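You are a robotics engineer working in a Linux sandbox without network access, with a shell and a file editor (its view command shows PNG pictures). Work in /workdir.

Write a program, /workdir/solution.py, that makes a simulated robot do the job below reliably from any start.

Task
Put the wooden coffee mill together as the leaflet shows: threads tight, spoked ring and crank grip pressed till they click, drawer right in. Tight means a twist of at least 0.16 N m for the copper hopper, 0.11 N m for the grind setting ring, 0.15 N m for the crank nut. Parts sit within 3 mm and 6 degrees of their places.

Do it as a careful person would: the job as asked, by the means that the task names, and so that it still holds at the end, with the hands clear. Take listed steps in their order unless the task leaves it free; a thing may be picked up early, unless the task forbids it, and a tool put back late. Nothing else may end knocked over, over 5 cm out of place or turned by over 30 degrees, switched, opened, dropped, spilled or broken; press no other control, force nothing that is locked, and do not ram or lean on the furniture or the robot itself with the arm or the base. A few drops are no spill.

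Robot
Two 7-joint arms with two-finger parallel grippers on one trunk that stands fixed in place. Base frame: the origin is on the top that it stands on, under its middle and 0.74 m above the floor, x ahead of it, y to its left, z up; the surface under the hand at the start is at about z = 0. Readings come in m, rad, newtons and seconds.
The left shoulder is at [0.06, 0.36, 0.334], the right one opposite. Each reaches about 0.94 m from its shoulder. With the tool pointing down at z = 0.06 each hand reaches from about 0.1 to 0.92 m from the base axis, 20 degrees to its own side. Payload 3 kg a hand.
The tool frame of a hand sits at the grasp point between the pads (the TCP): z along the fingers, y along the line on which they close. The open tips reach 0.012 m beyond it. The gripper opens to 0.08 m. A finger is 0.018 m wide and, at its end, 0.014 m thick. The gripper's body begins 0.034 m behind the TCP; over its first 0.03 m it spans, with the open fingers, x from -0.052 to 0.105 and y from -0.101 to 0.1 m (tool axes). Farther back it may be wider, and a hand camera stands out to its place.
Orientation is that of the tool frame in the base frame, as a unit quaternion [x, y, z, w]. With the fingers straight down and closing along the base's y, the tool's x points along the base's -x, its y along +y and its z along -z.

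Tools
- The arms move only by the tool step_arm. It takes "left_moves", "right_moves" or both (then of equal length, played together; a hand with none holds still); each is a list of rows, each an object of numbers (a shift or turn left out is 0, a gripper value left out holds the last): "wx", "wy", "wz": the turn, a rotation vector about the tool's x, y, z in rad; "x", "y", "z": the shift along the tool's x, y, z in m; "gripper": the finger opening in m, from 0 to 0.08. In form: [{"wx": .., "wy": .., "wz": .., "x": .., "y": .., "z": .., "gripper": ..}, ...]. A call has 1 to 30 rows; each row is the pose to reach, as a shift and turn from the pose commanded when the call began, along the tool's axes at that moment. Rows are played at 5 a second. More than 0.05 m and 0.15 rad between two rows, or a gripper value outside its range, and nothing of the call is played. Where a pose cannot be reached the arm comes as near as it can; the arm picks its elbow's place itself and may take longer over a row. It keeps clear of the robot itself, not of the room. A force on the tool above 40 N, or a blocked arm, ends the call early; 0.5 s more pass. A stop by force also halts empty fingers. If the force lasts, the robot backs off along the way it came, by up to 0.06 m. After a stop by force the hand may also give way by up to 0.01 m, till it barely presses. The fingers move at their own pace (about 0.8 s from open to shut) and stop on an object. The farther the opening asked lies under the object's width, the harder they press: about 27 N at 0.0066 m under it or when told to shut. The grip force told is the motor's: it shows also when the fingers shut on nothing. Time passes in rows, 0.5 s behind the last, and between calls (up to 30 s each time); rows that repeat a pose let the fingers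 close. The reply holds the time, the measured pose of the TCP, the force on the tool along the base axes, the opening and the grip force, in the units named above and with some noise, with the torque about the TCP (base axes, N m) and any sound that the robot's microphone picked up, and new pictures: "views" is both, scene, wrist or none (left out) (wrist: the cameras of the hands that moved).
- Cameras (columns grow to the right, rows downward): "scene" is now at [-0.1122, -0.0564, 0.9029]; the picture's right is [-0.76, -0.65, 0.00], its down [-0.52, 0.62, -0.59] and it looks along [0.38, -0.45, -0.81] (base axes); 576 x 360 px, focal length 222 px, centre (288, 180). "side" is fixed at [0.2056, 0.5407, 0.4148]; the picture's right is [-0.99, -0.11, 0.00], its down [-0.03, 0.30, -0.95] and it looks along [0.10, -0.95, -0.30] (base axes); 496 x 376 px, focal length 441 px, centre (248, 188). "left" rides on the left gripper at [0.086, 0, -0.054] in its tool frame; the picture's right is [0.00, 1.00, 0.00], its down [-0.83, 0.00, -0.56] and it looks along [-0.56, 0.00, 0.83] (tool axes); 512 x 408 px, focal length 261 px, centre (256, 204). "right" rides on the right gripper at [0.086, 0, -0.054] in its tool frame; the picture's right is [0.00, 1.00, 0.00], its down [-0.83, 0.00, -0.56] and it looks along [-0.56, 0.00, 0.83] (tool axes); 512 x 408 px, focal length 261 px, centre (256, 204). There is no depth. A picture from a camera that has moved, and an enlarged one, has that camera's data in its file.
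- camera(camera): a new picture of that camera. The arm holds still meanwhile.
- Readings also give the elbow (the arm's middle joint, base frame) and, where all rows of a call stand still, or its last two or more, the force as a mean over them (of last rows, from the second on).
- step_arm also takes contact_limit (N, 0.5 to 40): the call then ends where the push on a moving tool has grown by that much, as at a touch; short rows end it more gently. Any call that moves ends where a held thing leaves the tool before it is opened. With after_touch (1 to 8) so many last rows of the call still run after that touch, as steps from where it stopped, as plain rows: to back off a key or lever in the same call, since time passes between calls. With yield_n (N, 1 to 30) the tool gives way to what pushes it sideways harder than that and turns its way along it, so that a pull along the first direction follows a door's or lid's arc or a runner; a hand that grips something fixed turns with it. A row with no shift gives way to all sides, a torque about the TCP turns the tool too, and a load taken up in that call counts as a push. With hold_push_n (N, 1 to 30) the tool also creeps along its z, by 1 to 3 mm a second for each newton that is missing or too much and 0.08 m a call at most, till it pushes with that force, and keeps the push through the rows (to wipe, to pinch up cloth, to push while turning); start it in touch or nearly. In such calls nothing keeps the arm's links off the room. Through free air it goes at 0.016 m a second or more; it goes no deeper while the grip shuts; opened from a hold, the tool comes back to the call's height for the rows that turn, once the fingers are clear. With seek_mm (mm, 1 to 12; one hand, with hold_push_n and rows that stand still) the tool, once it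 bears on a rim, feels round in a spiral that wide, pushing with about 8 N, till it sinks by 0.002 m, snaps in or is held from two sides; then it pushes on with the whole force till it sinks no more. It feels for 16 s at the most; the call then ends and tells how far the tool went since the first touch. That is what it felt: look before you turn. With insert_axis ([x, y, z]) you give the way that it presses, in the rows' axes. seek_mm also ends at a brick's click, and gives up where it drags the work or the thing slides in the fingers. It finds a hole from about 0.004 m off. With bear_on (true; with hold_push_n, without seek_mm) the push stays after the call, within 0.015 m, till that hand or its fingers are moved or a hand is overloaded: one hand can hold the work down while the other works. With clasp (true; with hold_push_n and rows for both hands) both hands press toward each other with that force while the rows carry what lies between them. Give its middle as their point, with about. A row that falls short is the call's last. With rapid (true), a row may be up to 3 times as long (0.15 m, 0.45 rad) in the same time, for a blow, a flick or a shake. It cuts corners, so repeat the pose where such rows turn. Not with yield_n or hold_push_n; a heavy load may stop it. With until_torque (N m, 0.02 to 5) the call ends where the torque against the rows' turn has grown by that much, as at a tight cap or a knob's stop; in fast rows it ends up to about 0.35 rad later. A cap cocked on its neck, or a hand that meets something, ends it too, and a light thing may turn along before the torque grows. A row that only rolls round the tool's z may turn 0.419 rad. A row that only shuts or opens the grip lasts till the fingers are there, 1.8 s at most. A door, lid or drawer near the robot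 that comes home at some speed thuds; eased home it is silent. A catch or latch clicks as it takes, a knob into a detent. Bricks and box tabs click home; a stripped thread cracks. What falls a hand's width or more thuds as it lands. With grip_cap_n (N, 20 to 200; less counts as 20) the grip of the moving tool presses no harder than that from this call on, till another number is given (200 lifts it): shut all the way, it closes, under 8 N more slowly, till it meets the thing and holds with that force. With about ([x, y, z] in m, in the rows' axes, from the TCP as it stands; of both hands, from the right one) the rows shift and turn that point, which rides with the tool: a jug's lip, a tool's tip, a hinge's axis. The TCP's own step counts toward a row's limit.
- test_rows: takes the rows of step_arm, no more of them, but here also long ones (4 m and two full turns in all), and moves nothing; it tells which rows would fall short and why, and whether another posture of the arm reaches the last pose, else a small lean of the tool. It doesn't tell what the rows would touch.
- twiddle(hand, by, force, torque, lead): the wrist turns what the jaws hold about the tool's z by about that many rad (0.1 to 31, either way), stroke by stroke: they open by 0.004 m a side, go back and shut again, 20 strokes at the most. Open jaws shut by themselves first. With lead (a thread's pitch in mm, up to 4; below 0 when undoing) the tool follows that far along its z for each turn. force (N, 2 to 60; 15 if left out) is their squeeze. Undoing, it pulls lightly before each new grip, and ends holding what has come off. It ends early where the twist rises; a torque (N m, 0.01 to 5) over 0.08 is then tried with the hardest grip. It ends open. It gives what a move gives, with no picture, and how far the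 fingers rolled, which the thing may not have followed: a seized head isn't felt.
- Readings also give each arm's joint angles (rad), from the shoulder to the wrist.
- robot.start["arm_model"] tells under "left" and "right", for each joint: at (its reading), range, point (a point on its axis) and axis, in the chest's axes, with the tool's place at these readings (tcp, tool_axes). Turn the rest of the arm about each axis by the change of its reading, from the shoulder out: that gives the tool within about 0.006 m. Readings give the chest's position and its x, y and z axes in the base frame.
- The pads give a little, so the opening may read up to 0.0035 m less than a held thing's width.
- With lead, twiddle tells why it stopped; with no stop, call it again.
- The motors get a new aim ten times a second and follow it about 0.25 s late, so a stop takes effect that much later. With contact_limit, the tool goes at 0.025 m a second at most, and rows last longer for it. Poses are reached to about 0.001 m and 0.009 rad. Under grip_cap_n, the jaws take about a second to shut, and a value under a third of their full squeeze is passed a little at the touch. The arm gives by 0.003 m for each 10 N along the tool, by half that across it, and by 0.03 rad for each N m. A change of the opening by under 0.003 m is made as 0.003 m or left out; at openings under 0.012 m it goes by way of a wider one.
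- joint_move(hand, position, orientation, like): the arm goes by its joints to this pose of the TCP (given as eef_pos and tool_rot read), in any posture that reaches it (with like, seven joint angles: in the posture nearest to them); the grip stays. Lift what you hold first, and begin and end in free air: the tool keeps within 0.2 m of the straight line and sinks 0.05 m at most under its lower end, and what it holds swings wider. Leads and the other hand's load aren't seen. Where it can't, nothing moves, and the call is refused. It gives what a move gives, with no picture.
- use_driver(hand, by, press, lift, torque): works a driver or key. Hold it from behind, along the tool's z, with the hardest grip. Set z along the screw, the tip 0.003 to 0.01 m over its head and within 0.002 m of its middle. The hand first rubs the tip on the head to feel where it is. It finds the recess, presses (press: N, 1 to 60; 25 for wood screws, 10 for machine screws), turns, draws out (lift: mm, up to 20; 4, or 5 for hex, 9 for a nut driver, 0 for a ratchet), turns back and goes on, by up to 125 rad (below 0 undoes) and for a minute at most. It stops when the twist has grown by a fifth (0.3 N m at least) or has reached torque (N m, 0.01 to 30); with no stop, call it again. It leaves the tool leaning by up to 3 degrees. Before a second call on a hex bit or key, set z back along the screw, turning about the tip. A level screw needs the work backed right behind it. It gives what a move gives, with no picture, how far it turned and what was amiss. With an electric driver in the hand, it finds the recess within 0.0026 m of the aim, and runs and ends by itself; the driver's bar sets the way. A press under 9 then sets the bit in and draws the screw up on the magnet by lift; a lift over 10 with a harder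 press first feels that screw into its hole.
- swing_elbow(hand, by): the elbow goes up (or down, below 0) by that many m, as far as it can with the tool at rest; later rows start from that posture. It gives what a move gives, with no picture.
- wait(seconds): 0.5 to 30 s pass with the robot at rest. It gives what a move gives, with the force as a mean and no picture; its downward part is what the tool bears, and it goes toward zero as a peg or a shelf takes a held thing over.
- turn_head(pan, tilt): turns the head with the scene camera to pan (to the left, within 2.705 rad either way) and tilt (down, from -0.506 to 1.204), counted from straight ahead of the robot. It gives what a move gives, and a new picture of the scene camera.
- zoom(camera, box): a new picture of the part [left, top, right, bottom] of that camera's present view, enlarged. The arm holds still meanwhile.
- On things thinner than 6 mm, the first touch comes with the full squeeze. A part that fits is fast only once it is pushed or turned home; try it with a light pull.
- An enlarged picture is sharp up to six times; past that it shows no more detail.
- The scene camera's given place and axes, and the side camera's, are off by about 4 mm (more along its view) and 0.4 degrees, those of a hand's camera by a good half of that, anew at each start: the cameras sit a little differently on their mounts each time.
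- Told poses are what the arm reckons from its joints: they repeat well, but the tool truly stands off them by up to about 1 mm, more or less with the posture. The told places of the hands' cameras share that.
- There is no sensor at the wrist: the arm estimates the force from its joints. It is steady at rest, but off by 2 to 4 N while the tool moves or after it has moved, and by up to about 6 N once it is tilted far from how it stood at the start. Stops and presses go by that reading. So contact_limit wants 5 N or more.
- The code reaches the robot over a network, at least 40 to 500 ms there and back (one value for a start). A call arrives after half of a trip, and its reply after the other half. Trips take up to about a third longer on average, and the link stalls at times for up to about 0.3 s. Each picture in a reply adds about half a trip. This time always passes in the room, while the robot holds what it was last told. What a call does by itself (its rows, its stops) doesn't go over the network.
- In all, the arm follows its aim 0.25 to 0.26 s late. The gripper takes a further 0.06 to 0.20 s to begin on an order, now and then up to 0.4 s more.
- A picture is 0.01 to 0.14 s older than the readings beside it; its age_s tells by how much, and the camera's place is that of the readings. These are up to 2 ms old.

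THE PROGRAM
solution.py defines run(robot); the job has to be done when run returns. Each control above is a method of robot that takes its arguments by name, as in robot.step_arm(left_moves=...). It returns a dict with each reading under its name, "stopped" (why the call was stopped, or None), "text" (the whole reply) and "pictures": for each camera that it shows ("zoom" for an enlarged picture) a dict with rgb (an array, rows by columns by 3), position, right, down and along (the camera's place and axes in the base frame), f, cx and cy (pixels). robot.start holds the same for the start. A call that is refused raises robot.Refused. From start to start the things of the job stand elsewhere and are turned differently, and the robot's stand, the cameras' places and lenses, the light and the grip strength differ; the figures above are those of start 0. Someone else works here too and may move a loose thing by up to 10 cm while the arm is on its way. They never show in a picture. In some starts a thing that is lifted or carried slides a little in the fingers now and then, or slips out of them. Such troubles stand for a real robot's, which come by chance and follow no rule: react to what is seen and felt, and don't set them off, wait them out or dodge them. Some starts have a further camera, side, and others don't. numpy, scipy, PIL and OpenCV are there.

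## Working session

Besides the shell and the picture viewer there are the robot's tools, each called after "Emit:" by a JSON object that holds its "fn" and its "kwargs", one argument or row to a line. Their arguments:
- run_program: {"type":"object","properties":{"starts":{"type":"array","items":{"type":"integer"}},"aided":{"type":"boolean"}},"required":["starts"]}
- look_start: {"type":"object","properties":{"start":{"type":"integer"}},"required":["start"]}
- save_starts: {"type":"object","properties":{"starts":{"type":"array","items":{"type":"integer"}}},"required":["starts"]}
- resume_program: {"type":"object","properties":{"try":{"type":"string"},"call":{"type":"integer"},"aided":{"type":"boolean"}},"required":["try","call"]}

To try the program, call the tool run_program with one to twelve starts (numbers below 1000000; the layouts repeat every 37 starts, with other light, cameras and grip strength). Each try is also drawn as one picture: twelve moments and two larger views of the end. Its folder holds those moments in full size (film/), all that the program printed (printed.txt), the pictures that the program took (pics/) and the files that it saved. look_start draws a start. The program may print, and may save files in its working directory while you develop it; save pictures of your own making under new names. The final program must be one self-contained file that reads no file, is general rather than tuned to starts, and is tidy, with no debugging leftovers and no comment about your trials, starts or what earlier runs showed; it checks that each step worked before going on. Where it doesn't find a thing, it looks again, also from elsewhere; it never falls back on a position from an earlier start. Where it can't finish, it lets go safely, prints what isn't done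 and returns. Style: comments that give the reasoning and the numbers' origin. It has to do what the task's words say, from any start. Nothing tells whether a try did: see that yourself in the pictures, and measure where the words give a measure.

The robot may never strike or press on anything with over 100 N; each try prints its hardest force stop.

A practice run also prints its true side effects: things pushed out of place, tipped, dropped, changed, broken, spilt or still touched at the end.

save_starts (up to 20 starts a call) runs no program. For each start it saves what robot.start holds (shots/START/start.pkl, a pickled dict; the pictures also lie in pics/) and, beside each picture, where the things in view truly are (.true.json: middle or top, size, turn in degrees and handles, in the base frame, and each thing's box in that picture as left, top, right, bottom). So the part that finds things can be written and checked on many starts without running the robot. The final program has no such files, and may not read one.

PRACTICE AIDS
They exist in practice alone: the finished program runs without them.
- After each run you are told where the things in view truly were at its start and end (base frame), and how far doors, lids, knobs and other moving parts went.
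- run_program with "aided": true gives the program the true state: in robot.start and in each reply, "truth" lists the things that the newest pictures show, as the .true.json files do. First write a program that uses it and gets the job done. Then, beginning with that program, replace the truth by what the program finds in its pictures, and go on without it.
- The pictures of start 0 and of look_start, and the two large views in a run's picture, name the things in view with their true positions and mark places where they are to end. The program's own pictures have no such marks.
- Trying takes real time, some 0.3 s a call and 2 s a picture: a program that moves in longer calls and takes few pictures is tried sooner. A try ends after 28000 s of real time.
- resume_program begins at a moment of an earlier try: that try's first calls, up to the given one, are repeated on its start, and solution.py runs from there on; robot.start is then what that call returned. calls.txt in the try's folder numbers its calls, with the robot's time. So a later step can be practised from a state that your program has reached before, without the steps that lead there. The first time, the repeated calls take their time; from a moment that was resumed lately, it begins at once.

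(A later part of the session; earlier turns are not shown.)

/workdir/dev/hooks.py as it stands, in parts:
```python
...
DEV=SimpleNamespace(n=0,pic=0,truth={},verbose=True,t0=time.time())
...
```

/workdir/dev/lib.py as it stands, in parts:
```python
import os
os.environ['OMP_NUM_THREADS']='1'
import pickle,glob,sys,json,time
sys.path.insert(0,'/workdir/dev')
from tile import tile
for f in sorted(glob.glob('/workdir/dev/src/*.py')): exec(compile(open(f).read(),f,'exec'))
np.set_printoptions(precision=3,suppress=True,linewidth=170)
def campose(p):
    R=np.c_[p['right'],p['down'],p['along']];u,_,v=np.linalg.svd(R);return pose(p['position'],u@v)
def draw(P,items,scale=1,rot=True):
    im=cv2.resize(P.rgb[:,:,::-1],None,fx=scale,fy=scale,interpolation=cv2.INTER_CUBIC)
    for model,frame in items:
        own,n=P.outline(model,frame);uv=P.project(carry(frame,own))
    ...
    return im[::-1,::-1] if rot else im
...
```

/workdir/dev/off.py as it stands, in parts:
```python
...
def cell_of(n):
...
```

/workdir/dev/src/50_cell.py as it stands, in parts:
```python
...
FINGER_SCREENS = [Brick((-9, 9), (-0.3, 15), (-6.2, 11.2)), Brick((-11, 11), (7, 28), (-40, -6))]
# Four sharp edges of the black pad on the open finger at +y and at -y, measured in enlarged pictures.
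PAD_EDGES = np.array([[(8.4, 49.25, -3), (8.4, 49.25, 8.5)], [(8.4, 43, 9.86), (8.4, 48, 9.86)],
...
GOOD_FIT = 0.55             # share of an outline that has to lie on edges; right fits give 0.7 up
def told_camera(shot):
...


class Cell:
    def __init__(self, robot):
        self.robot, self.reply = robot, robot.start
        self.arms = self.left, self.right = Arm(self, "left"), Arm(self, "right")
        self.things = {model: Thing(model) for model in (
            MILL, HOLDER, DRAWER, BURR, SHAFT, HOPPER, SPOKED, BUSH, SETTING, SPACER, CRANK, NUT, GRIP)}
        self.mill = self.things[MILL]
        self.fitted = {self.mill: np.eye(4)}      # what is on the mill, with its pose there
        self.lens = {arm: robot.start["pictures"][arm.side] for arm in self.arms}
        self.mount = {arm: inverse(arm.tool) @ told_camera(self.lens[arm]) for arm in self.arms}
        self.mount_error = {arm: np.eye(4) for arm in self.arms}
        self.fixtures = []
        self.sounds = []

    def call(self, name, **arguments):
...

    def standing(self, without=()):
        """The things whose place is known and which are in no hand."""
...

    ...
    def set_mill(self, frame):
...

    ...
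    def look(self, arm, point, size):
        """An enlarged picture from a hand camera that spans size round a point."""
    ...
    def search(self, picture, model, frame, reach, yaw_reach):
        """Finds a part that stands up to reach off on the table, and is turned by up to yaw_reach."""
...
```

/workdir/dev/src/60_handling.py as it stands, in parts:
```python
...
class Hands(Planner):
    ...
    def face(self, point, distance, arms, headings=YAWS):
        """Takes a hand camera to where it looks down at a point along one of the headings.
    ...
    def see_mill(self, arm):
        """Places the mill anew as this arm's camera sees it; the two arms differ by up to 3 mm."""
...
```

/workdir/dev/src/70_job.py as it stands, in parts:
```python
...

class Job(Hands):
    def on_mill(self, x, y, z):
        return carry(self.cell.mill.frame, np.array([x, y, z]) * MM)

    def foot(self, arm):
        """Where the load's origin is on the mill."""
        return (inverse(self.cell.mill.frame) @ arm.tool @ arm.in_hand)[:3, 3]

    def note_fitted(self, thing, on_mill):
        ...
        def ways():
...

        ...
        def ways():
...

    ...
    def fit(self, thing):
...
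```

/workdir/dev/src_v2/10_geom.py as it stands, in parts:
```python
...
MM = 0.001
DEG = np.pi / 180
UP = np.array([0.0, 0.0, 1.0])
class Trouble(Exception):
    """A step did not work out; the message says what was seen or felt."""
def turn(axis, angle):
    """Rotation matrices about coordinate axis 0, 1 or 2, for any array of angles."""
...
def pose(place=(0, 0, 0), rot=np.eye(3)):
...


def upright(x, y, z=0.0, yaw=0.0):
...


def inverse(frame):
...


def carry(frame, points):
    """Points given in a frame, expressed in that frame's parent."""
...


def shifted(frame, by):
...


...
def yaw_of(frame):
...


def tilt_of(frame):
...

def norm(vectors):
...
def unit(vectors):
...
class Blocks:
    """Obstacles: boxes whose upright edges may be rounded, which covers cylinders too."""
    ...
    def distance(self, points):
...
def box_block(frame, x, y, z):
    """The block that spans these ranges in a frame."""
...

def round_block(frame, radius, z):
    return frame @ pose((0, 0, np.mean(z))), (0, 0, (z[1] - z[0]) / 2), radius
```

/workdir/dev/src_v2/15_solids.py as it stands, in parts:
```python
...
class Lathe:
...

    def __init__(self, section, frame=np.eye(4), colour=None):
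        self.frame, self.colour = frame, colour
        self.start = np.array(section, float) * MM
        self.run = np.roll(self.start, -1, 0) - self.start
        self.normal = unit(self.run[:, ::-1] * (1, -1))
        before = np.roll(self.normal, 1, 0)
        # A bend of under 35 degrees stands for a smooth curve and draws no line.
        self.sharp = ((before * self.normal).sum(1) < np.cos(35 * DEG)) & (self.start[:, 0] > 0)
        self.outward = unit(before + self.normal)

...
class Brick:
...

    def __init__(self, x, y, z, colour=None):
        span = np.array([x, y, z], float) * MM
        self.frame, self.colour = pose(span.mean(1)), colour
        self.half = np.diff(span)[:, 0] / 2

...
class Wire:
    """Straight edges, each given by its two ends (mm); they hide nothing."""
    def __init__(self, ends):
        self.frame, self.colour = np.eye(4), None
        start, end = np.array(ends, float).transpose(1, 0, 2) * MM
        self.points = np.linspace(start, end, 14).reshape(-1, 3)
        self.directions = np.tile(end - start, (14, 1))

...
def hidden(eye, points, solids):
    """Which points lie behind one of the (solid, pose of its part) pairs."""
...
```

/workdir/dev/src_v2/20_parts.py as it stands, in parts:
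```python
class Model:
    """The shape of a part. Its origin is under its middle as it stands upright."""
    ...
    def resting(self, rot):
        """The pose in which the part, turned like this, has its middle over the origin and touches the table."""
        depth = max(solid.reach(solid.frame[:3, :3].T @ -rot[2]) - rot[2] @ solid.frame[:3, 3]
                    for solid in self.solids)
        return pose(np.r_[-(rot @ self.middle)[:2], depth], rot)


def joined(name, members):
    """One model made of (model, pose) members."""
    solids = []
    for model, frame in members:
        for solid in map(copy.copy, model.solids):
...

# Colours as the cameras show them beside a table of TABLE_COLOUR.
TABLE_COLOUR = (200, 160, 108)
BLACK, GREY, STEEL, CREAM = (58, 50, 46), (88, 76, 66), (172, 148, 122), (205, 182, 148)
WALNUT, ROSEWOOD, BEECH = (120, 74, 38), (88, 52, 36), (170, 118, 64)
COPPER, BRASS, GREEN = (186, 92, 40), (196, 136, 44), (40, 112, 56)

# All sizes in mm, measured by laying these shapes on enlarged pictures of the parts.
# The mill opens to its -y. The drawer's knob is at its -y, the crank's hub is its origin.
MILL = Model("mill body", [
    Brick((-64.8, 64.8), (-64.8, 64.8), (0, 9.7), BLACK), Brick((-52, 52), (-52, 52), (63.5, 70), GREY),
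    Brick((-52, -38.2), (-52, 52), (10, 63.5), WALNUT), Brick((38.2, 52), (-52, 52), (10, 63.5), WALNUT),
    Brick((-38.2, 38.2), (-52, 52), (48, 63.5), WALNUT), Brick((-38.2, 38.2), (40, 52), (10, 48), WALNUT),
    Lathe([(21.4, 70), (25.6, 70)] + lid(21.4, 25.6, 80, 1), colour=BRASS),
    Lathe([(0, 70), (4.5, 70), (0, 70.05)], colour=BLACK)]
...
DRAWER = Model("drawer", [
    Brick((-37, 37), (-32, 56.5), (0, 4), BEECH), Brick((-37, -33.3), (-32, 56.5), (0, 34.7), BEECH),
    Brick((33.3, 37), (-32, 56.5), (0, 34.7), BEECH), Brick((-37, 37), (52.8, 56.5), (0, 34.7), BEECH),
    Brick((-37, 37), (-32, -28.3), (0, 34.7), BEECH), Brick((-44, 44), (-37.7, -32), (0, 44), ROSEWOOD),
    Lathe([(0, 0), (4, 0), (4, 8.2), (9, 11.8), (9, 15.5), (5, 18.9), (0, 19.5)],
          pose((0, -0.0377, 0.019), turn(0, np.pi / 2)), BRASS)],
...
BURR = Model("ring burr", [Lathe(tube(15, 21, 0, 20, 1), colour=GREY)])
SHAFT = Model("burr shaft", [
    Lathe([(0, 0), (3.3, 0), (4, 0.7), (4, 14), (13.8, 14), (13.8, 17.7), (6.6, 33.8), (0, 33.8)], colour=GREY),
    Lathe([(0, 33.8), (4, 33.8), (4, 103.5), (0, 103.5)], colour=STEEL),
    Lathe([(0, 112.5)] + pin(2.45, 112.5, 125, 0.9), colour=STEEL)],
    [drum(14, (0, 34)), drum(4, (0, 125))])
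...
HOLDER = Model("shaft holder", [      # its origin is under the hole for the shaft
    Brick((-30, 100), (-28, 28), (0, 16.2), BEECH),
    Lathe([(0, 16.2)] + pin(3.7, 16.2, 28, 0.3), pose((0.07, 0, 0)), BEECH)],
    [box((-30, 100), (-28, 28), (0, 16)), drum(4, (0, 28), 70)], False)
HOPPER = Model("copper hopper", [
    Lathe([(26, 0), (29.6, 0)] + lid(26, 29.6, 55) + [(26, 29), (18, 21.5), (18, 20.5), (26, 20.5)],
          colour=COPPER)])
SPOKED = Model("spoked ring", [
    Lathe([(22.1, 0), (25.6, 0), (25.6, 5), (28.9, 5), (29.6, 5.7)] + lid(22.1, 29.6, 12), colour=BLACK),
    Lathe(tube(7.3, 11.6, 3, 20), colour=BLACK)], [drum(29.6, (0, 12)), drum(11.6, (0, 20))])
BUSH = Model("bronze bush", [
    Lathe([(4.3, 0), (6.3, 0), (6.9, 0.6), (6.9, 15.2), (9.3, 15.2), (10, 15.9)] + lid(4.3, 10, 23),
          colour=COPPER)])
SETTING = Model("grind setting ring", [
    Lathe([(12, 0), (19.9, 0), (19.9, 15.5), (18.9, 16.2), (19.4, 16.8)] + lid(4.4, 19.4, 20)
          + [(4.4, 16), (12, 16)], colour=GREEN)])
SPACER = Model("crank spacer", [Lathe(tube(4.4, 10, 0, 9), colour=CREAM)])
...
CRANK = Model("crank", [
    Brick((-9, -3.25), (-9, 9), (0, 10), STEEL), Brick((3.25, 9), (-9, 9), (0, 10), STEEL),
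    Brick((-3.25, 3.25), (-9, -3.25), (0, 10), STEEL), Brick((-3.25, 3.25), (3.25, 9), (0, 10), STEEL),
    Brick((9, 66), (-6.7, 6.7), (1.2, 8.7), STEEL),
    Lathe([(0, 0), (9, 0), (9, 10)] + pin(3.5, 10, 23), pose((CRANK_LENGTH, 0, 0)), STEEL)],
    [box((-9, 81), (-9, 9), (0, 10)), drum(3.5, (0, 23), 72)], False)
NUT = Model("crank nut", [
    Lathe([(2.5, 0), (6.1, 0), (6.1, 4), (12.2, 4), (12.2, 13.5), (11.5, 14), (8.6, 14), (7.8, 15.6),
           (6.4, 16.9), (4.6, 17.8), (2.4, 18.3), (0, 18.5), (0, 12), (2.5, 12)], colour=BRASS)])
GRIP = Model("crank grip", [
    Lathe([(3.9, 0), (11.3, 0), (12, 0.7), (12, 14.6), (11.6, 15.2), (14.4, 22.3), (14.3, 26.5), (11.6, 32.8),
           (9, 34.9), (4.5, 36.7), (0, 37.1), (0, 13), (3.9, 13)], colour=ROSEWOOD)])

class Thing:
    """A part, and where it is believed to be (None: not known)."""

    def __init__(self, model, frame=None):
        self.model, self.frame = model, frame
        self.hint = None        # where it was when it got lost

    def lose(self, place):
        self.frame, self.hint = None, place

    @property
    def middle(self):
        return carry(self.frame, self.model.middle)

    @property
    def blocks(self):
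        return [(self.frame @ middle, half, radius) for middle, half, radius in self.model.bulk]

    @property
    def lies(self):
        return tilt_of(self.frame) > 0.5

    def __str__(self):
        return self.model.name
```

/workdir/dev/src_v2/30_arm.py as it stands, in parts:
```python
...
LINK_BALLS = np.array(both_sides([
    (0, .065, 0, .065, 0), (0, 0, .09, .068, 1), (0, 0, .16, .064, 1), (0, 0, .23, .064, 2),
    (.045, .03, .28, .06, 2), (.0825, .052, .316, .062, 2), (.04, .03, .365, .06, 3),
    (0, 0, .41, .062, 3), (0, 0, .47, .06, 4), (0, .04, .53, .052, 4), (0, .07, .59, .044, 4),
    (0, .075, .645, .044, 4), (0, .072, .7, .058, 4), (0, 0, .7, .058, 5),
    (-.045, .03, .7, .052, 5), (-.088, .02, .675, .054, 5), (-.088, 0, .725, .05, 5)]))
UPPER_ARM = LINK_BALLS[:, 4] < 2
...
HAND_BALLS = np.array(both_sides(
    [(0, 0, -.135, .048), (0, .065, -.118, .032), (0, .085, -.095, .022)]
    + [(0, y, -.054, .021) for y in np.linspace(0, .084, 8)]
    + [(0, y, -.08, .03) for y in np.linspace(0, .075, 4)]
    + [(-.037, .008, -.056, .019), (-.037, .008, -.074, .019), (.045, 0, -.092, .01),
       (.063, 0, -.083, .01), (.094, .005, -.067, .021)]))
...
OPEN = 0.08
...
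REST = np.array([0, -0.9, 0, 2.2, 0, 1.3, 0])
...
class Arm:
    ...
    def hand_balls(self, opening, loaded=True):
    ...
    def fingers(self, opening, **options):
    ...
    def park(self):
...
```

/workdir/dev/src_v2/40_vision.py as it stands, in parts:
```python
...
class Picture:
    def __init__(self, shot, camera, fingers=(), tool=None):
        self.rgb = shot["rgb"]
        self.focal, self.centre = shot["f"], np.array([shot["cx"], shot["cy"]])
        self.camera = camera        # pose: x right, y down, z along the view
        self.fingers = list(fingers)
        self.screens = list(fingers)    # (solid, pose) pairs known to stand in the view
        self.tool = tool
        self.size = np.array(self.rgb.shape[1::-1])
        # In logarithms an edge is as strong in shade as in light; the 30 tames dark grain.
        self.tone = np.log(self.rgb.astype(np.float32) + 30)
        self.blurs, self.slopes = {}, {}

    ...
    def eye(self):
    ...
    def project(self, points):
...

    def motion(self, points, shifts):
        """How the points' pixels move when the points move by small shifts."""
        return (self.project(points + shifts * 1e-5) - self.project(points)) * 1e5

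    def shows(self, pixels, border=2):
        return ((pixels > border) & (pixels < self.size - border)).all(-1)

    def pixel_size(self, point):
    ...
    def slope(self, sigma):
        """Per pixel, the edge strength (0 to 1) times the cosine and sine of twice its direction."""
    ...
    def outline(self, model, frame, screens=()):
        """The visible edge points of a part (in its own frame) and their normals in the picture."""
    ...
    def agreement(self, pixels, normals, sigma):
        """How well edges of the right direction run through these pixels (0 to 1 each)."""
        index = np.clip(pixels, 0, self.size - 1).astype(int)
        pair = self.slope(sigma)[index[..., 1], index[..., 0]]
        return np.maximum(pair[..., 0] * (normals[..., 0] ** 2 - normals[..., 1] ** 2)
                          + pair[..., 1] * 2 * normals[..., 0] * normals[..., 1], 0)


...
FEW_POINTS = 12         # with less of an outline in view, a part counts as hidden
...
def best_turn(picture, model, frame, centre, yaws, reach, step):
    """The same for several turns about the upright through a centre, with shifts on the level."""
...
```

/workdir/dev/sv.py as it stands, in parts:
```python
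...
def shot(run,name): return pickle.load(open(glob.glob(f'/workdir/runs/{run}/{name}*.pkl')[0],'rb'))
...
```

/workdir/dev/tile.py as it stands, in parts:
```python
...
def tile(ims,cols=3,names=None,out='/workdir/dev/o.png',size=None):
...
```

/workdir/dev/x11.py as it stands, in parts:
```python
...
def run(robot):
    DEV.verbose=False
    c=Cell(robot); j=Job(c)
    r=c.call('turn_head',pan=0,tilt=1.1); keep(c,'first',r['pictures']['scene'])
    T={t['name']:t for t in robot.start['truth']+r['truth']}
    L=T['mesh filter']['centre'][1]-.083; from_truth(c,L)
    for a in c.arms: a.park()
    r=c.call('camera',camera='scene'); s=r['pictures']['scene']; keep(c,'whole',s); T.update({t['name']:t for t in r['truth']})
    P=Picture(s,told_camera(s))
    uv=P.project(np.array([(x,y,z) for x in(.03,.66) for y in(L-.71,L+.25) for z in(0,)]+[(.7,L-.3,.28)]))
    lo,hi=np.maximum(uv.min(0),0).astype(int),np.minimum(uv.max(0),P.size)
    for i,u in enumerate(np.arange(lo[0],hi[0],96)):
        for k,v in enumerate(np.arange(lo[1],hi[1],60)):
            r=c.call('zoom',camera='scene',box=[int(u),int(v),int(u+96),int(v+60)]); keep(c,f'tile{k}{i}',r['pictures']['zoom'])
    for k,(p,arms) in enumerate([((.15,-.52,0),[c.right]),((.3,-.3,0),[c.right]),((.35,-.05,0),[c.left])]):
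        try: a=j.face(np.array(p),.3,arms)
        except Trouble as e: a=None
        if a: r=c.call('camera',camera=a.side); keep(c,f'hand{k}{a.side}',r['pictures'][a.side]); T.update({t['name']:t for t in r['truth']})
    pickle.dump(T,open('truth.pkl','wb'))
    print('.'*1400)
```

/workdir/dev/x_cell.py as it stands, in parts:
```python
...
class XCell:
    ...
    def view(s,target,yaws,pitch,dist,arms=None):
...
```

```bash
cd /workdir/dev; cat > t.py <<'EOF'
from off import *
from sv import *
def sheet(x0,z0,x1,z1,w=210):
    c=[(x0,-w,z0),(x0,w,z0),(x1,w,z1),(x1,-w,z1)]
    return Model('leaflet',[Wire(list(zip(c,c[1:]+c[:1])))],round_=False)
M=sheet(0,4,150,262)
ims=[]
for n in (0,1,16,20,22,23,24,26,36,5,11):
    run=f'033_start{n}'; 
    try: s=shot(run,'whole')
    except IndexError: continue
    c=cell_of(n); P=Picture(s,told_camera(s)); t=DEV.truth['leaflet']
    Y=P.tone[...,1]-P.tone[...,2]
    ys=np.arange(-.45,.45,.002); xs=np.arange(.15,.6,.01)
    u=P.project(np.stack(np.broadcast_arrays(xs[:,None],ys,0*ys),-1)); v=ndimage.map_coordinates(Y,[u[...,1]-.5,u[...,0]-.5],order=1,mode='nearest')
    r=np.median(v[:,9:-9]-np.maximum(v[:,:-18],v[:,18:]),0); k=np.argmax(ndimage.uniform_filter1d(r,5)); tape=ys[9+k]
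    second=np.delete(r,np.arange(k-8,k+9)).max()
    out=[]; items=[]
    for y,reach in((tape-.29,.12),(tape+.268,.07)):
        f=upright(.52,y)
        f,sc=best_turn(P,M,f,f[:3,3],np.arange(-8,8.1,1)*DEG,reach,.004)
        f,sh=fit(P,M,f,f,[.01,.01,0,0,0,.05],.008); out.append((f[:2,3].round(3),round(yaw_of(f)/DEG,1),round(sc,2),round(sh,2))); items.append((M,f))
    print(n,'tape %.3f true %.3f peak %.2f second %.2f'%(tape,c.tape,r[k],second),'true own',round(t['centre'][0]-.0965,3),t['centre'][1],t['yaw']+90,'filter x',DEV.filter[0],*out)
    if n in(0,5,26,20): ims.append(draw(P,items,1.5,False))
tile(ims,2,out='/workdir/dev/o.png')
for n in range(37):
    try: c=cell_of(n); t=DEV.truth['leaflet']; print(n,round(t['centre'][1]-c.tape,3),round(t['centre'][0]-DEV.filter[0],3),round(DEV.filter[0],2),end=' | ')
    except Exception as e: pass
EOF
python3 t.py
```

```text
0 tape -0.036 true -0.033 peak 0.42 second 0.00 true own 0.517 -0.315 0.0 filter x 0.44 (array([ 0.52, -0.32]), np.float64(-1.5), np.float64(0.82), 0.94) (array([0.54, 0.23]), np.float64(0.9), np.float64(0.79), 0.94)
1 tape 0.170 true 0.167 peak 0.48 second 0.00 true own 0.513 -0.173 5.0 filter x 0.44 (array([ 0.52, -0.17]), np.float64(4.0), np.float64(0.84), 0.91) (array([0.53, 0.44]), np.float64(2.1), np.float64(0.74), 0.89)
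16 tape 0.166 true 0.167 peak 0.49 second 0.00 true own 0.527 -0.12 0.0 filter x 0.44 (array([ 0.53, -0.12]), np.float64(-0.2), np.float64(0.79), 0.9) (array([0.53, 0.44]), np.float64(2.3), np.float64(0.76), 0.85)
20 tape 0.068 true 0.067 peak 0.48 second 0.00 true own 0.527 -0.22 0.0 filter x 0.44 (array([ 0.53, -0.22]), np.float64(-1.3), np.float64(0.84), 0.98) (array([0.54, 0.34]), np.float64(0.8), np.float64(0.73), 0.75)
22 tape 0.158 true 0.167 peak 0.42 second 0.00 true own 0.527 -0.12 0.0 filter x 0.44 (array([ 0.54, -0.12]), np.float64(-1.3), np.float64(0.83), 0.84) (array([0.53, 0.43]), np.float64(1.4), np.float64(0.76), 0.88)
23 tape 0.122 true 0.117 peak 0.47 second 0.00 true own 0.521 -0.136 0.0 filter x 0.44 (array([ 0.52, -0.13]), np.float64(-2.0), np.float64(0.82), 0.93) (array([0.53, 0.39]), np.float64(1.8), np.float64(0.73), 0.91)
24 tape 0.172 true 0.167 peak 0.48 second 0.00 true own 0.508 -0.146 -2.0 filter x 0.44 (array([ 0.51, -0.14]), np.float64(-2.1), np.float64(0.83), 0.99) (array([0.53, 0.44]), np.float64(1.0), np.float64(0.76), 0.83)
26 tape 0.162 true 0.167 peak 0.47 second 0.00 true own 0.467 -0.154 -4.0 filter x 0.39 (array([ 0.47, -0.15]), np.float64(-3.6), np.float64(0.84), 0.99) (array([0.48, 0.43]), np.float64(0.1), np.float64(0.79), 0.96)
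36 tape 0.166 true 0.167 peak 0.43 second 0.00 true own 0.516 -0.146 -2.0 filter x 0.44 (array([ 0.52, -0.14]), np.float64(-2.0), np.float64(0.8), 0.99) (array([0.53, 0.44]), np.float64(0.6), np.float64(0.75), 0.94)
5 tape -0.144 true -0.133 peak 0.47 second 0.00 true own 0.527 -0.42 0.0 filter x 0.44 (array([ 0.53, -0.43]), np.float64(-1.5), np.float64(0.83), 0.91) (array([0.53, 0.13]), np.float64(0.5), np.float64(0.83), 0.94)
11 tape -0.028 true -0.033 peak 0.49 second 0.01 true own 0.524 -0.336 1.0 filter x 0.44 (array([ 0.53, -0.33]), np.float64(1.2), np.float64(0.85), 0.98) (array([0.53, 0.24]), np.float64(0.2), np.float64(0.83), 0.97)
0 -0.282 0.174 0.44 | 1 -0.34 0.17 0.44 | 2 -0.257 0.182 0.44 | 3 -0.245 0.174 0.44 | 4 -0.301 0.176 0.44 | 5 -0.287 0.184 0.44 | 6 -0.296 0.182 0.44 | 8 -0.287 0.184 0.44 | 9 -0.273 0.178 0.44 | 10 -0.295 0.159 0.44 | 11 -0.303 0.181 0.44 | 12 -0.28 0.183 0.44 | 14 -0.345 0.173 0.44 | 15 -0.287 0.184 0.44 | 16 -0.287 0.184 0.44 | 17 -0.306 0.187 0.44 | 18 -0.287 0.184 0.44 | 19 -0.287 0.184 0.44 | 20 -0.287 0.184 0.44 | 21 -0.287 0.184 0.44 | 22 -0.287 0.184 0.44 | 23 -0.253 0.178 0.44 | 24 -0.313 0.165 0.44 | 25 -0.215 0.158 0.44 | 26 -0.321 0.174 0.39 | 27 -0.298 0.181 0.44 | 28 -0.24 0.157 0.44 | 29 -0.287 0.184 0.44 | 30 -0.299 0.172 0.44 | 31 -0.288 0.166 0.44 | 32 -0.243 0.149 0.44 | 33 -0.261 0.181 0.44 | 34 -0.267 0.187 0.44 | 35 -0.317 0.179 0.44 | 36 -0.313 0.173 0.44 | 
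```

View /workdir/dev/o.png

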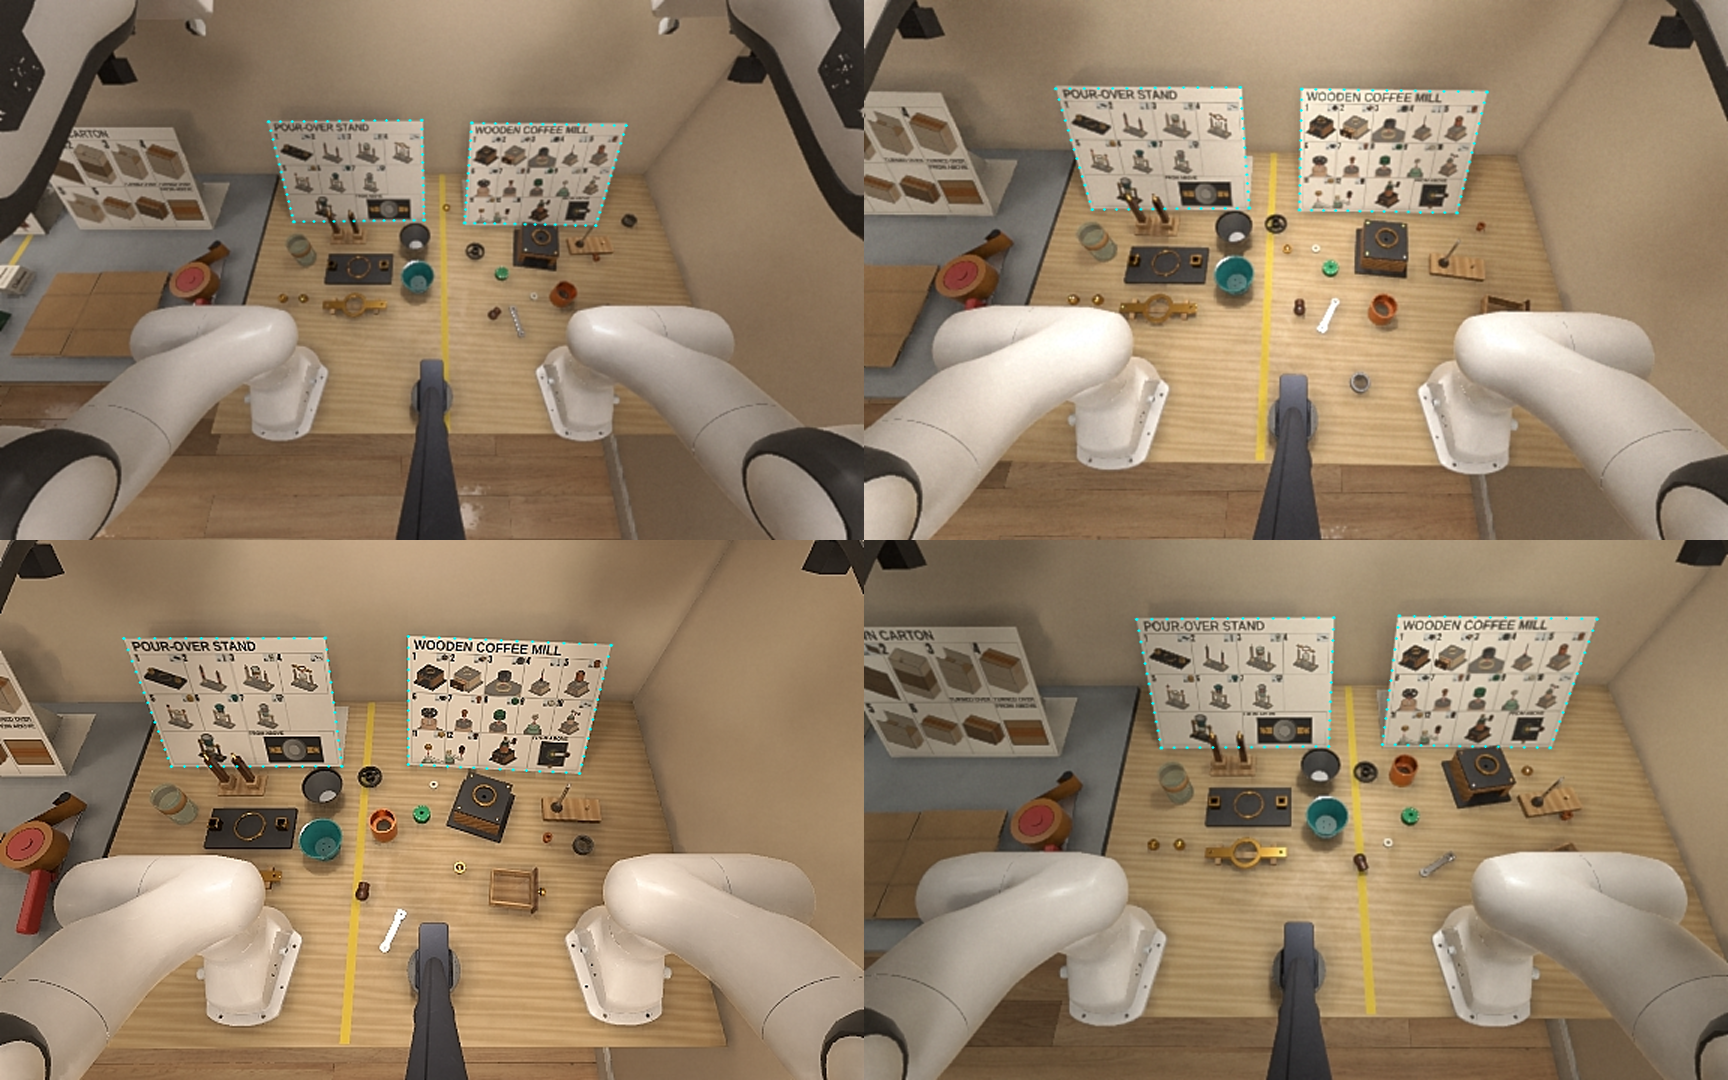

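```bash
cd /workdir; python3 - <<'EOF'
import re
p='dev/src/15_solids.py'; s=open(p).read()
s=s.replace('''    def __init__(self, section, frame=np.eye(4), colour=None):
        self.frame, self.colour = frame, colour
''','''    def __init__(self, section, frame=np.eye(4)):
        self.frame = frame
''').replace('''    def __init__(self, x, y, z, colour=None):''','''    def __init__(self, x, y, z):''').replace('self.frame, self.colour = pose(span.mean(1)), colour','self.frame = pose(span.mean(1))').replace('self.frame, self.colour = np.eye(4), None','self.frame = np.eye(4)')
s=s.rstrip('\n')+'\n'
open(p,'w').write(s)

p='dev/src/20_parts.py'; s=open(p).read()
a=s.index('# Colours as the cameras'); b=s.index('# All sizes in mm')
s=s[:a]+s[b:]
s=re.sub(r',\s*colour=[A-Z]+\)',')',s)
s=re.sub(r', (BLACK|GREY|WALNUT|BRASS|BEECH|ROSEWOOD|STEEL)\)',')',s)
s=s.replace('''        return pose(np.r_[-(rot @ self.middle)[:2], depth], rot)
''','''        return pose(np.r_[-(rot @ self.middle)[:2], depth], rot)

    @property
    def on_side(self):
        """How a round part is turned when it has fallen over: with its middle as low as can be."""
        return min(turn(1, np.arange(70, 110) * DEG), key=lambda rot: carry(self.resting(rot), self.middle)[2])
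''')
s=s.replace('''

class Thing:''','''# The leaflets are A3 sheets that lean back by 30 degrees; the origin is under the lower edge.
SHEET = [(0, -210, 4), (0, 210, 4), (150, 210, 262), (150, -210, 262)]
LEAFLET = Model("leaflet", [Wire(list(zip(SHEET, SHEET[1:] + SHEET[:1])))], round_=False)
# The inner edges of the posts beside the mill's opening.
POSTS = Model("mill's opening", [Wire([[(x, -52.5, 14), (x, -52.5, 46)] for x in (-38.2, 38.2)])], round_=False)

# Mean colours in pictures, as logarithms against the table's colour, which takes out light and
# colour cast: brightness, red over green, green over blue. Large parts are looked for first.
COLOURS = {MILL: (-.43, .06, .09), HOLDER: (-.06, .05, .06), DRAWER: (-.43, .06, .06), SHAFT: (-.12, -.03, -.07),
           HOPPER: (-.34, .28, .17), SPOKED: (-.75, -.07, -.14), CRANK: (.05, -.09, -.16),
           BURR: (-.45, -.07, -.14), SETTING: (-.56, -.58, .10), GRIP: (-.6, .1, -.01), NUT: (-.29, .14, .39),
           BUSH: (-.38, .24, .14), SPACER: (.28, -.10, -.14)}
COLOUR_SPREAD = np.array([0.22, 0.06, 0.06])


class Thing:''')
open(p,'w').write(s)

p='dev/src/10_geom.py'; s=open(p).read()
s=s.replace('''def round_block(frame, radius, z):
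    return frame @ pose((0, 0, np.mean(z))), (0, 0, (z[1] - z[0]) / 2), radius
''','''def round_block(frame, radius, z):
    return frame @ pose((0, 0, np.mean(z))), (0, 0, (z[1] - z[0]) / 2), radius


def block_corners(block, margin):
    """Points whose hull is the block with a margin round it."""
    frame, half, radius = block
    ring = turn(2, np.arange(10, 360, 20) * DEG)[:, :, 0]
    outward = np.vstack([ring + UP, ring - UP])
    return carry(frame, np.sign(outward) * half + outward * (radius + margin, radius + margin, margin))
''')
open(p,'w').write(s)

p='dev/src/40_vision.py'; s=open(p).read()
s=s.replace('''        self.size = np.array(self.rgb.shape[1::-1])
''','''        self.size = np.array(self.rgb.shape[1::-1])
        self.blind = np.zeros(self.rgb.shape[:2], bool)     # where the robot is in the way
''')
s=s.replace('''    def motion(self, points, shifts):''','''    def rays(self, pixels):
        local = np.concatenate([(pixels - self.centre) / self.focal, np.ones(pixels.shape[:-1] + (1,))], -1)
        return unit(local @ self.camera[:3, :3].T)

    def at(self, layer, pixels):
        """The values that a layer of the picture has at these pixels."""
        index = np.clip(pixels, 0, self.size - 1).astype(int)
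        return layer[index[..., 1], index[..., 0]]

    def motion(self, points, shifts):''')
s=s.replace('''        return ((pixels > border) & (pixels < self.size - border)).all(-1)
''','''        return ((pixels > border) & (pixels < self.size - border)).all(-1) & ~self.at(self.blind, pixels)
''')
s=s.replace('''        index = np.clip(pixels, 0, self.size - 1).astype(int)
        pair = self.slope(sigma)[index[..., 1], index[..., 0]]
''','''        pair = self.at(self.slope(sigma), pixels)
''')
open(p,'w').write(s)
EOF
cat > dev/src/45_scan.py <<'EOF'


class Scan:
    """A picture that is searched for parts whose place is not known.

    The table is smooth, so each part makes a blob of edges, on which the shapes are tried."""

    def __init__(self, picture, robot_balls, blocks, area):
        """blocks: what is known to stand in the view. area: the x and y ranges to be searched."""
        self.picture, size = picture, picture.size
        rays = picture.rays(np.stack(np.meshgrid(*(np.arange(2, side, 4) for side in size)), -1))
        towards = robot_balls[:, :3] - picture.eye
        blind = (rays @ towards.T > np.sqrt(np.maximum(norm(towards) ** 2 - robot_balls[:, 3] ** 2, 0))).any(-1)
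        ground = picture.eye[:2] + rays[..., :2] * picture.eye[2] / np.maximum(-rays[..., 2:], 1e-3)
        table = ((ground > np.min(area, 1)) & (ground < np.max(area, 1))).all(-1) & ~blind
        blind, self.bare = (cv2.resize(mask.astype(np.uint8), tuple(size), interpolation=cv2.INTER_NEAREST)
                            for mask in (blind, table))
        picture.blind = blind > 0
        self.cover(blocks)
        self.grain = picture.pixel_size(self.on_level(size / 2, 0))
        tone = picture.tone - np.median(picture.tone[self.bare > 0][::7], 0) if self.bare.any() else picture.tone
        self.colour = np.dstack([tone.mean(2), tone[..., 0] - tone[..., 1], tone[..., 1] - tone[..., 2]])

    def on_level(self, pixel, height):
        ray = self.picture.rays(np.asarray(pixel, float))
        return self.picture.eye + ray * (self.picture.eye[2] - height) / max(-ray[2], 0.05)

    def cover(self, blocks):
        """Takes what these blocks hide out of the search."""
        for block in blocks:
            points = block_corners(block, 3 * MM)
            points = points[(points - self.picture.eye) @ self.picture.camera[:3, 2] > 0.02]
            if len(points) > 2:
                cv2.fillConvexPoly(self.bare, cv2.convexHull(self.picture.project(points).astype(np.int32)), 0)

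    def sees(self, points):
        pixels = self.picture.project(points)
        return self.picture.shows(pixels, 10) & (self.picture.at(self.bare, pixels) > 0)

    def blobs(self):
        """The pixels of each patch of edges; single lines, such as the tape's or a shadow's, drop out."""
        def disc(size):
            return cv2.getStructuringElement(cv2.MORPH_ELLIPSE, (int(size / self.grain) | 1,) * 2)

        busy = self.bare * (norm(self.picture.slope(1)) > 0.6)
        busy = cv2.morphologyEx(cv2.morphologyEx(busy, cv2.MORPH_CLOSE, disc(8 * MM)), cv2.MORPH_OPEN, disc(7 * MM))
        labels = ndimage.label(cv2.morphologyEx(busy, cv2.MORPH_CLOSE, disc(10 * MM)))[0]
        return [np.c_[columns, rows] for rows, columns in ndimage.value_indices(labels, ignore_value=0).values()]

    def off_colour(self, model, colours):
        return norm((colours - COLOURS[model]) / COLOUR_SPREAD)

    def judge(self, model, frame):
        """Fits a part from a first guess. Gives its pose and its merit: edges met, less what speaks against it."""
        picture, middle = self.picture, carry(frame, model.middle)
        turnable = not model.round or 0.1 < tilt_of(frame) < 3
        frame, share = fit(picture, model, frame, pose(middle), [4 * MM, 4 * MM, 0, 0, 0, 0.15 * turnable], 3 * MM)
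        skin = carry(frame, model.skin)
        facing = ~hidden(picture.eye, skin + unit(picture.eye - skin) * 0.5 * MM, [(s, frame) for s in model.solids])
        pixels = picture.project(skin[facing])
        shown = picture.shows(pixels)
        if shown.mean() < 0.5:
            return frame, 0.0
        off = self.off_colour(model, np.median(picture.at(self.colour, pixels[shown]), 0))
        covered = (picture.at(self.bare, pixels) == 0).mean()
        return frame, share - 0.03 * max(off - 1.5, 0) ** 2 - 0.3 * max(covered - 0.25, 0)

    def find(self, model, rots):
        """The best (pose, merit) for a part that rests on the table turned in one of these ways."""
        picture, guesses = self.picture, []
        for blob in self.blobs():
            centre, radius = cv2.minEnclosingCircle(blob.astype(np.float32))
            alike = (self.off_colour(model, picture.at(self.colour, blob)) < 2.5).sum()
            span = 2 * radius * picture.pixel_size(self.on_level(centre, 0))
            if span < 0.45 * model.size or alike * (span / radius / 2) ** 2 < 0.02 * model.size ** 2:
                continue
            # The blob may be a piece of the part, or hold its shadow and its neighbours as well.
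            reach, step = abs(span - model.size) / 2 + 0.1 * model.size + 5 * MM, 1.2 * MM + model.size / 80
            for rot in rots:
                frame = model.resting(rot)
                middle = self.on_level(centre, carry(frame, model.middle)[2])
                count = 1 if model.round and abs(rot[2, 2]) > 0.99 else int(model.size / step)
                frame, score = best_turn(picture, model, shifted(frame, middle * (1, 1, 0)), middle,
                                         np.arange(count) * 2 * np.pi / count, reach, step)
                guesses.append((score, frame))
        found = [self.judge(model, frame) for _, frame in sorted(guesses, key=lambda guess: -guess[0])[:6]]
        return max(found, key=lambda option: option[1], default=(None, 0.0))
EOF
cat > dev/src/65_survey.py <<'EOF'


# --------------------------------------------------------------------------------------
# Finding the room and the parts: with the head first, then with the hand cameras where the
# robot or a large part was in the way.
# --------------------------------------------------------------------------------------
SURE = 0.68         # merit at which a part counts as found; right ones give 0.75 and more
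TILE = np.array([96, 60])       # the head's picture is sharp up to six times
UPSIDE_DOWN = turn(1, np.pi)


def robot_blocks(arms):
    """The robot's own post and the feet of its arms."""
    blocks = [round_block(np.eye(4), 0.055, (0, 0.2)), box_block(np.eye(4), (-0.2, 0.02), (-0.05, 0.05), (0, 0.75))]
    for arm in arms:
        foot = upright(*arm.shoulder[:2])
        blocks += [round_block(foot, 0.075, (0, 0.27)), box_block(foot, (-0.16, 0.05), (-0.095, 0.095), (0, 0.1))]
    return blocks


class Finder(Hands):
    # ---- the room ----
    def unfold(self):
        """Parks the arms before anything is known: each stays within the room that it takes now and at rest."""
        cell = self.cell
        for arm in cell.arms:
            hand = arm.hand_balls(OPEN)
            links, tips = arm.balls(np.array([arm.joints, REST]), hand)
            centres = np.concatenate([links[:, ~UPPER_ARM], tips], 1)
            radii = np.r_[LINK_BALLS[~UPPER_ARM, 3], hand[:, 3]][:, None] + 0.025
            low, high = (centres - radii).min((0, 1)), (centres + radii).max((0, 1))
            cell.fixtures = robot_blocks(cell.arms) + [
                box_block(np.eye(4), (high[0], 2), (-2, 2), (0, 2)), box_block(np.eye(4), (-2, 2), (-2, low[1]), (0, 2)),
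                box_block(np.eye(4), (0.15, 2), (-2, 2), (0, min(low[2], SHEET[2][2] * MM)))]
            arm.park()

    def see_room(self, picture):
        """Finds the yellow tape that marks off this workplace, and the leaflets on either side of it."""
        ys = np.arange(-0.45, 0.45, 2 * MM)
        grid = np.stack(np.broadcast_arrays(np.arange(0.15, 0.6, 0.01)[:, None], ys, 0), -1)
        yellow = picture.at(picture.tone[..., 1] - picture.tone[..., 2], picture.project(grid))
        stripe = ndimage.uniform_filter1d(np.median(yellow[:, 9:-9] - np.maximum(yellow[:, :-18], yellow[:, 18:]), 0), 5)
        if stripe.max() < 0.15:
            raise Trouble("the yellow tape is not in view")
        tape, leaflets = ys[9 + stripe.argmax()], []
        for aside in (-0.29, 0.27):
            frame = upright(0.5, tape + aside)
            frame, _ = best_turn(picture, LEAFLET, frame, frame[:3, 3], np.arange(-10, 11) * DEG, 0.13, 4 * MM)
            frame, share = fit(picture, LEAFLET, frame, frame, [0.01, 0.01, 0, 0, 0, 0.05], 8 * MM)
            if share < GOOD_FIT:
                raise Trouble("a leaflet is not in view")
            leaflets.append(frame)
        self.furnish(tape, leaflets)

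    def furnish(self, tape, leaflets):
        """Sets up what must not be touched. The distances were measured in pictures of the bench."""
        cell = self.cell
        self.room = tape, leaflets
        # From where the tape passes the neighbour's leaflet: walls, two cups, the rest of their kit.
        mark = upright(leaflets[1][0, 3], tape)
        cell.tape, cell.wall, cell.front = tape, tape - 0.705, mark[0, 3] + 0.195
        cell.fixtures = robot_blocks(cell.arms) + [
            box_block(mark, (-2, 2), (-2, -0.705), (0, 2)), box_block(mark, (0.195, 2), (-2, 2), (0, 2)),
            round_block(mark @ upright(-0.09, 0.083), 0.052, (0, 0.07)),
            round_block(mark @ upright(-0.22, 0.072), 0.052, (0, 0.072)),
            box_block(mark, (-0.36, 0.2), (0.13, 0.75), (0, 0.075)), box_block(mark, (-0.13, 0.2), (0.2, 0.75), (0, 0.16))]
        for frame in leaflets:
            cell.fixtures += [box_block(frame @ pose(rot=turn(1, 30 * DEG)), (-0.004, 0.03), (-0.21, 0.21), (0, 0.31)),
                              box_block(frame, (0, 0.2), (-0.21, 0.21), (0, 0.005))]

    # ---- the parts ----
    @property
    def area(self):
        return [(0.0, self.cell.front - 0.01), (self.cell.wall + 0.01, self.cell.tape + 0.13)]

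    def missing(self):
        return [self.cell.things[model] for model in COLOURS if self.cell.things[model].frame is None]

    def overview(self):
        """One sharp picture of the workplace, put together from enlarged ones of the head camera."""
        cell = self.cell
        for arm in cell.arms:
            arm.park()
        shot = cell.call("turn_head", pan=0, tilt=1.1)["pictures"]["scene"]
        whole = Picture(shot, shifted(told_camera(shot), cell.head_error))
        if cell.tape is None:
            self.see_room(whole)
        corners = whole.project(np.array(list(itertools.product(*self.area, [0]))))
        counts = np.minimum(np.ceil(np.ptp(corners, axis=0) / TILE), whole.size // TILE).astype(int)
        first = np.clip(corners.min(0), 0, whole.size - counts * TILE).astype(int)
        tiles = [[cell.call("zoom", camera="scene", box=[int(n) for n in (u, v, u + TILE[0], v + TILE[1])])
                  ["pictures"]["zoom"] for u in first[0] + TILE[0] * np.arange(counts[0])]
                 for v in first[1] + TILE[1] * np.arange(counts[1])]
        rgb = np.vstack([np.hstack([tile["rgb"] for tile in row]) for row in tiles])
        return Picture(dict(tiles[0][0], rgb=rgb), whole.camera)

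    def scan(self, picture, viewer=None):
        """Looks for the missing parts in a picture from the head, or from the camera of the arm viewer."""
        cell, balls = self.cell, []
        for arm in cell.arms:
            hand = arm.hand_balls(arm.width)
            if arm is viewer:
                hand = hand[len(HAND_BALLS):]
            links, tips = arm.balls(arm.joints, hand)
            balls += [np.c_[tips, hand[:, 3] + 3 * MM], np.c_[links, LINK_BALLS[:, 3] + 0.008]]
        scan = Scan(picture, np.vstack(balls), cell.fixtures + [b for t in cell.standing() for b in t.blocks], self.area)
        holder = cell.things[HOLDER]
        for thing in self.missing():
            model = thing.model
            if model is SHAFT:
                options = [scan.find(SHAFT, [SHAFT.on_side])] if thing.hint is not None else []
                if holder.frame is not None:
                    frame = holder.frame @ pose((0, 0, SHAFT_IN_HOLDER))
                    options.append(fit(picture, SHAFT, frame, frame, [2 * MM, 2 * MM, 0, DEG, DEG, 0]))
                frame, merit = max(options, key=lambda option: option[1], default=(None, 0.0))
            else:
                # Burr and spacer are the same either way up. Only the top-heavy parts fall over by themselves.
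                rots = [np.eye(3)] + [model.on_side] * (model in (BUSH, GRIP))
                if model.round and thing.hint is not None:
                    rots = [np.eye(3), model.on_side] + [UPSIDE_DOWN] * (model not in (BURR, SPACER))
                frame, merit = scan.find(model, rots)
            if merit > SURE:
                thing.frame = frame
                scan.cover(thing.blocks)
                picture.screens += [(solid, frame) for solid in model.solids]
        return scan

    def search_table(self, seen_by=None):
        """Takes the hand cameras over the table till nothing is missing; seen_by is a scan already made."""
        cell = self.cell
        places = np.array(list(itertools.product(*(np.arange(low, high, 0.02) for low, high in self.area), [0.01])))
        places = places[Blocks(cell.fixtures).distance(places) > 0.015]
        for scan in (seen_by, None):
            unseen = places if scan is None else places[~scan.sees(places)]
            while self.missing():
                unseen = unseen[cell.blocks().distance(unseen) > 0.009]
                if not len(unseen):
                    break
                # First where a part was lost, else where the most is left to be seen.
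                hints = [thing.hint[:2] for thing in self.missing() if thing.hint is not None]
                worth = (-norm(unseen[:, :2] - hints[0]) if hints
                         else cKDTree(unseen).query_ball_point(unseen, 0.1, return_length=True))
                point = unseen[np.argmax(worth)]
                unseen = unseen[norm(unseen - point) > 0.03]
                arm = self.face(point, 0.3, cell.arms)
                if arm:
                    arm.fingers(OPEN)
                    scan = self.scan(cell.look(arm, point, 0.3), arm)
                    unseen = unseen[~scan.sees(unseen)]
        if self.missing():
            raise Trouble(f"the {self.missing()[0]} is nowhere to be seen")

    def see_opening(self):
        """Looks at the mill's sides till the open one is seen; from above all four are alike."""
        cell = self.cell
        sides = [cell.mill.frame @ upright(0, 0, 0, k * np.pi / 2) for k in (0, 1, -1, 2)]
        for side in sides:
            arm = self.face(carry(side, (0, -0.03, 0.04)), 0.21, cell.arms, yaw_of(side) + np.array([90, 65, 115, 45, 135]) * DEG)
            if arm is None:
                continue
            before = cell.mill.frame
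            picture = self.see_mill(arm)
            side = cell.mill.frame @ inverse(before) @ side
            own, normals = picture.outline(POSTS, side)
            if len(own) > FEW_POINTS and picture.agreement(picture.project(carry(side, own)), normals, 1.5).mean() > 0.5:
                cell.set_mill(side)
                return
        raise Trouble("the mill's opening is not seen")

    def survey(self):
        cell = self.cell
        self.unfold()
        scan = self.scan(self.overview())
EOF
python3 - <<'EOF'
p='/workdir/dev/src/50_cell.py'; s=open(p).read()
s=s.replace('''        self.fixtures = []
''','''        self.head_error = np.zeros(3)
        self.fixtures = []
        self.tape = self.wall = self.front = None     # y of the tape and the side wall, x of the front wall
''')
open(p,'w').write(s)
p='/workdir/dev/src/70_job.py'; s=open(p).read()
s=s.replace('class Job(Hands)','class Job(Finder)')
open(p,'w').write(s)
EOF
cd dev; python3 - <<'EOF'
from off import *
for n in (0,1,3,8):
    c=cell_of(n); print(DEV.truth[SHAFT]['foot_top_z'],DEV.truth[SHAFT]['tilt'],(inverse(c.things[HOLDER].frame)@c.things[SHAFT].frame)[:3,3]*1e3)
EOF
```

```text
[0.004, 0.129] 0 [-0.05 -0.78  3.5 ]
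[0.004, 0.129] 0 [-0.35  0.54  3.5 ]
[0.004, 0.129] 0 [-0.01 -0.39  3.5 ]
[0.004, 0.129] 0 [-0.13 -0.06  3.5 ]
```

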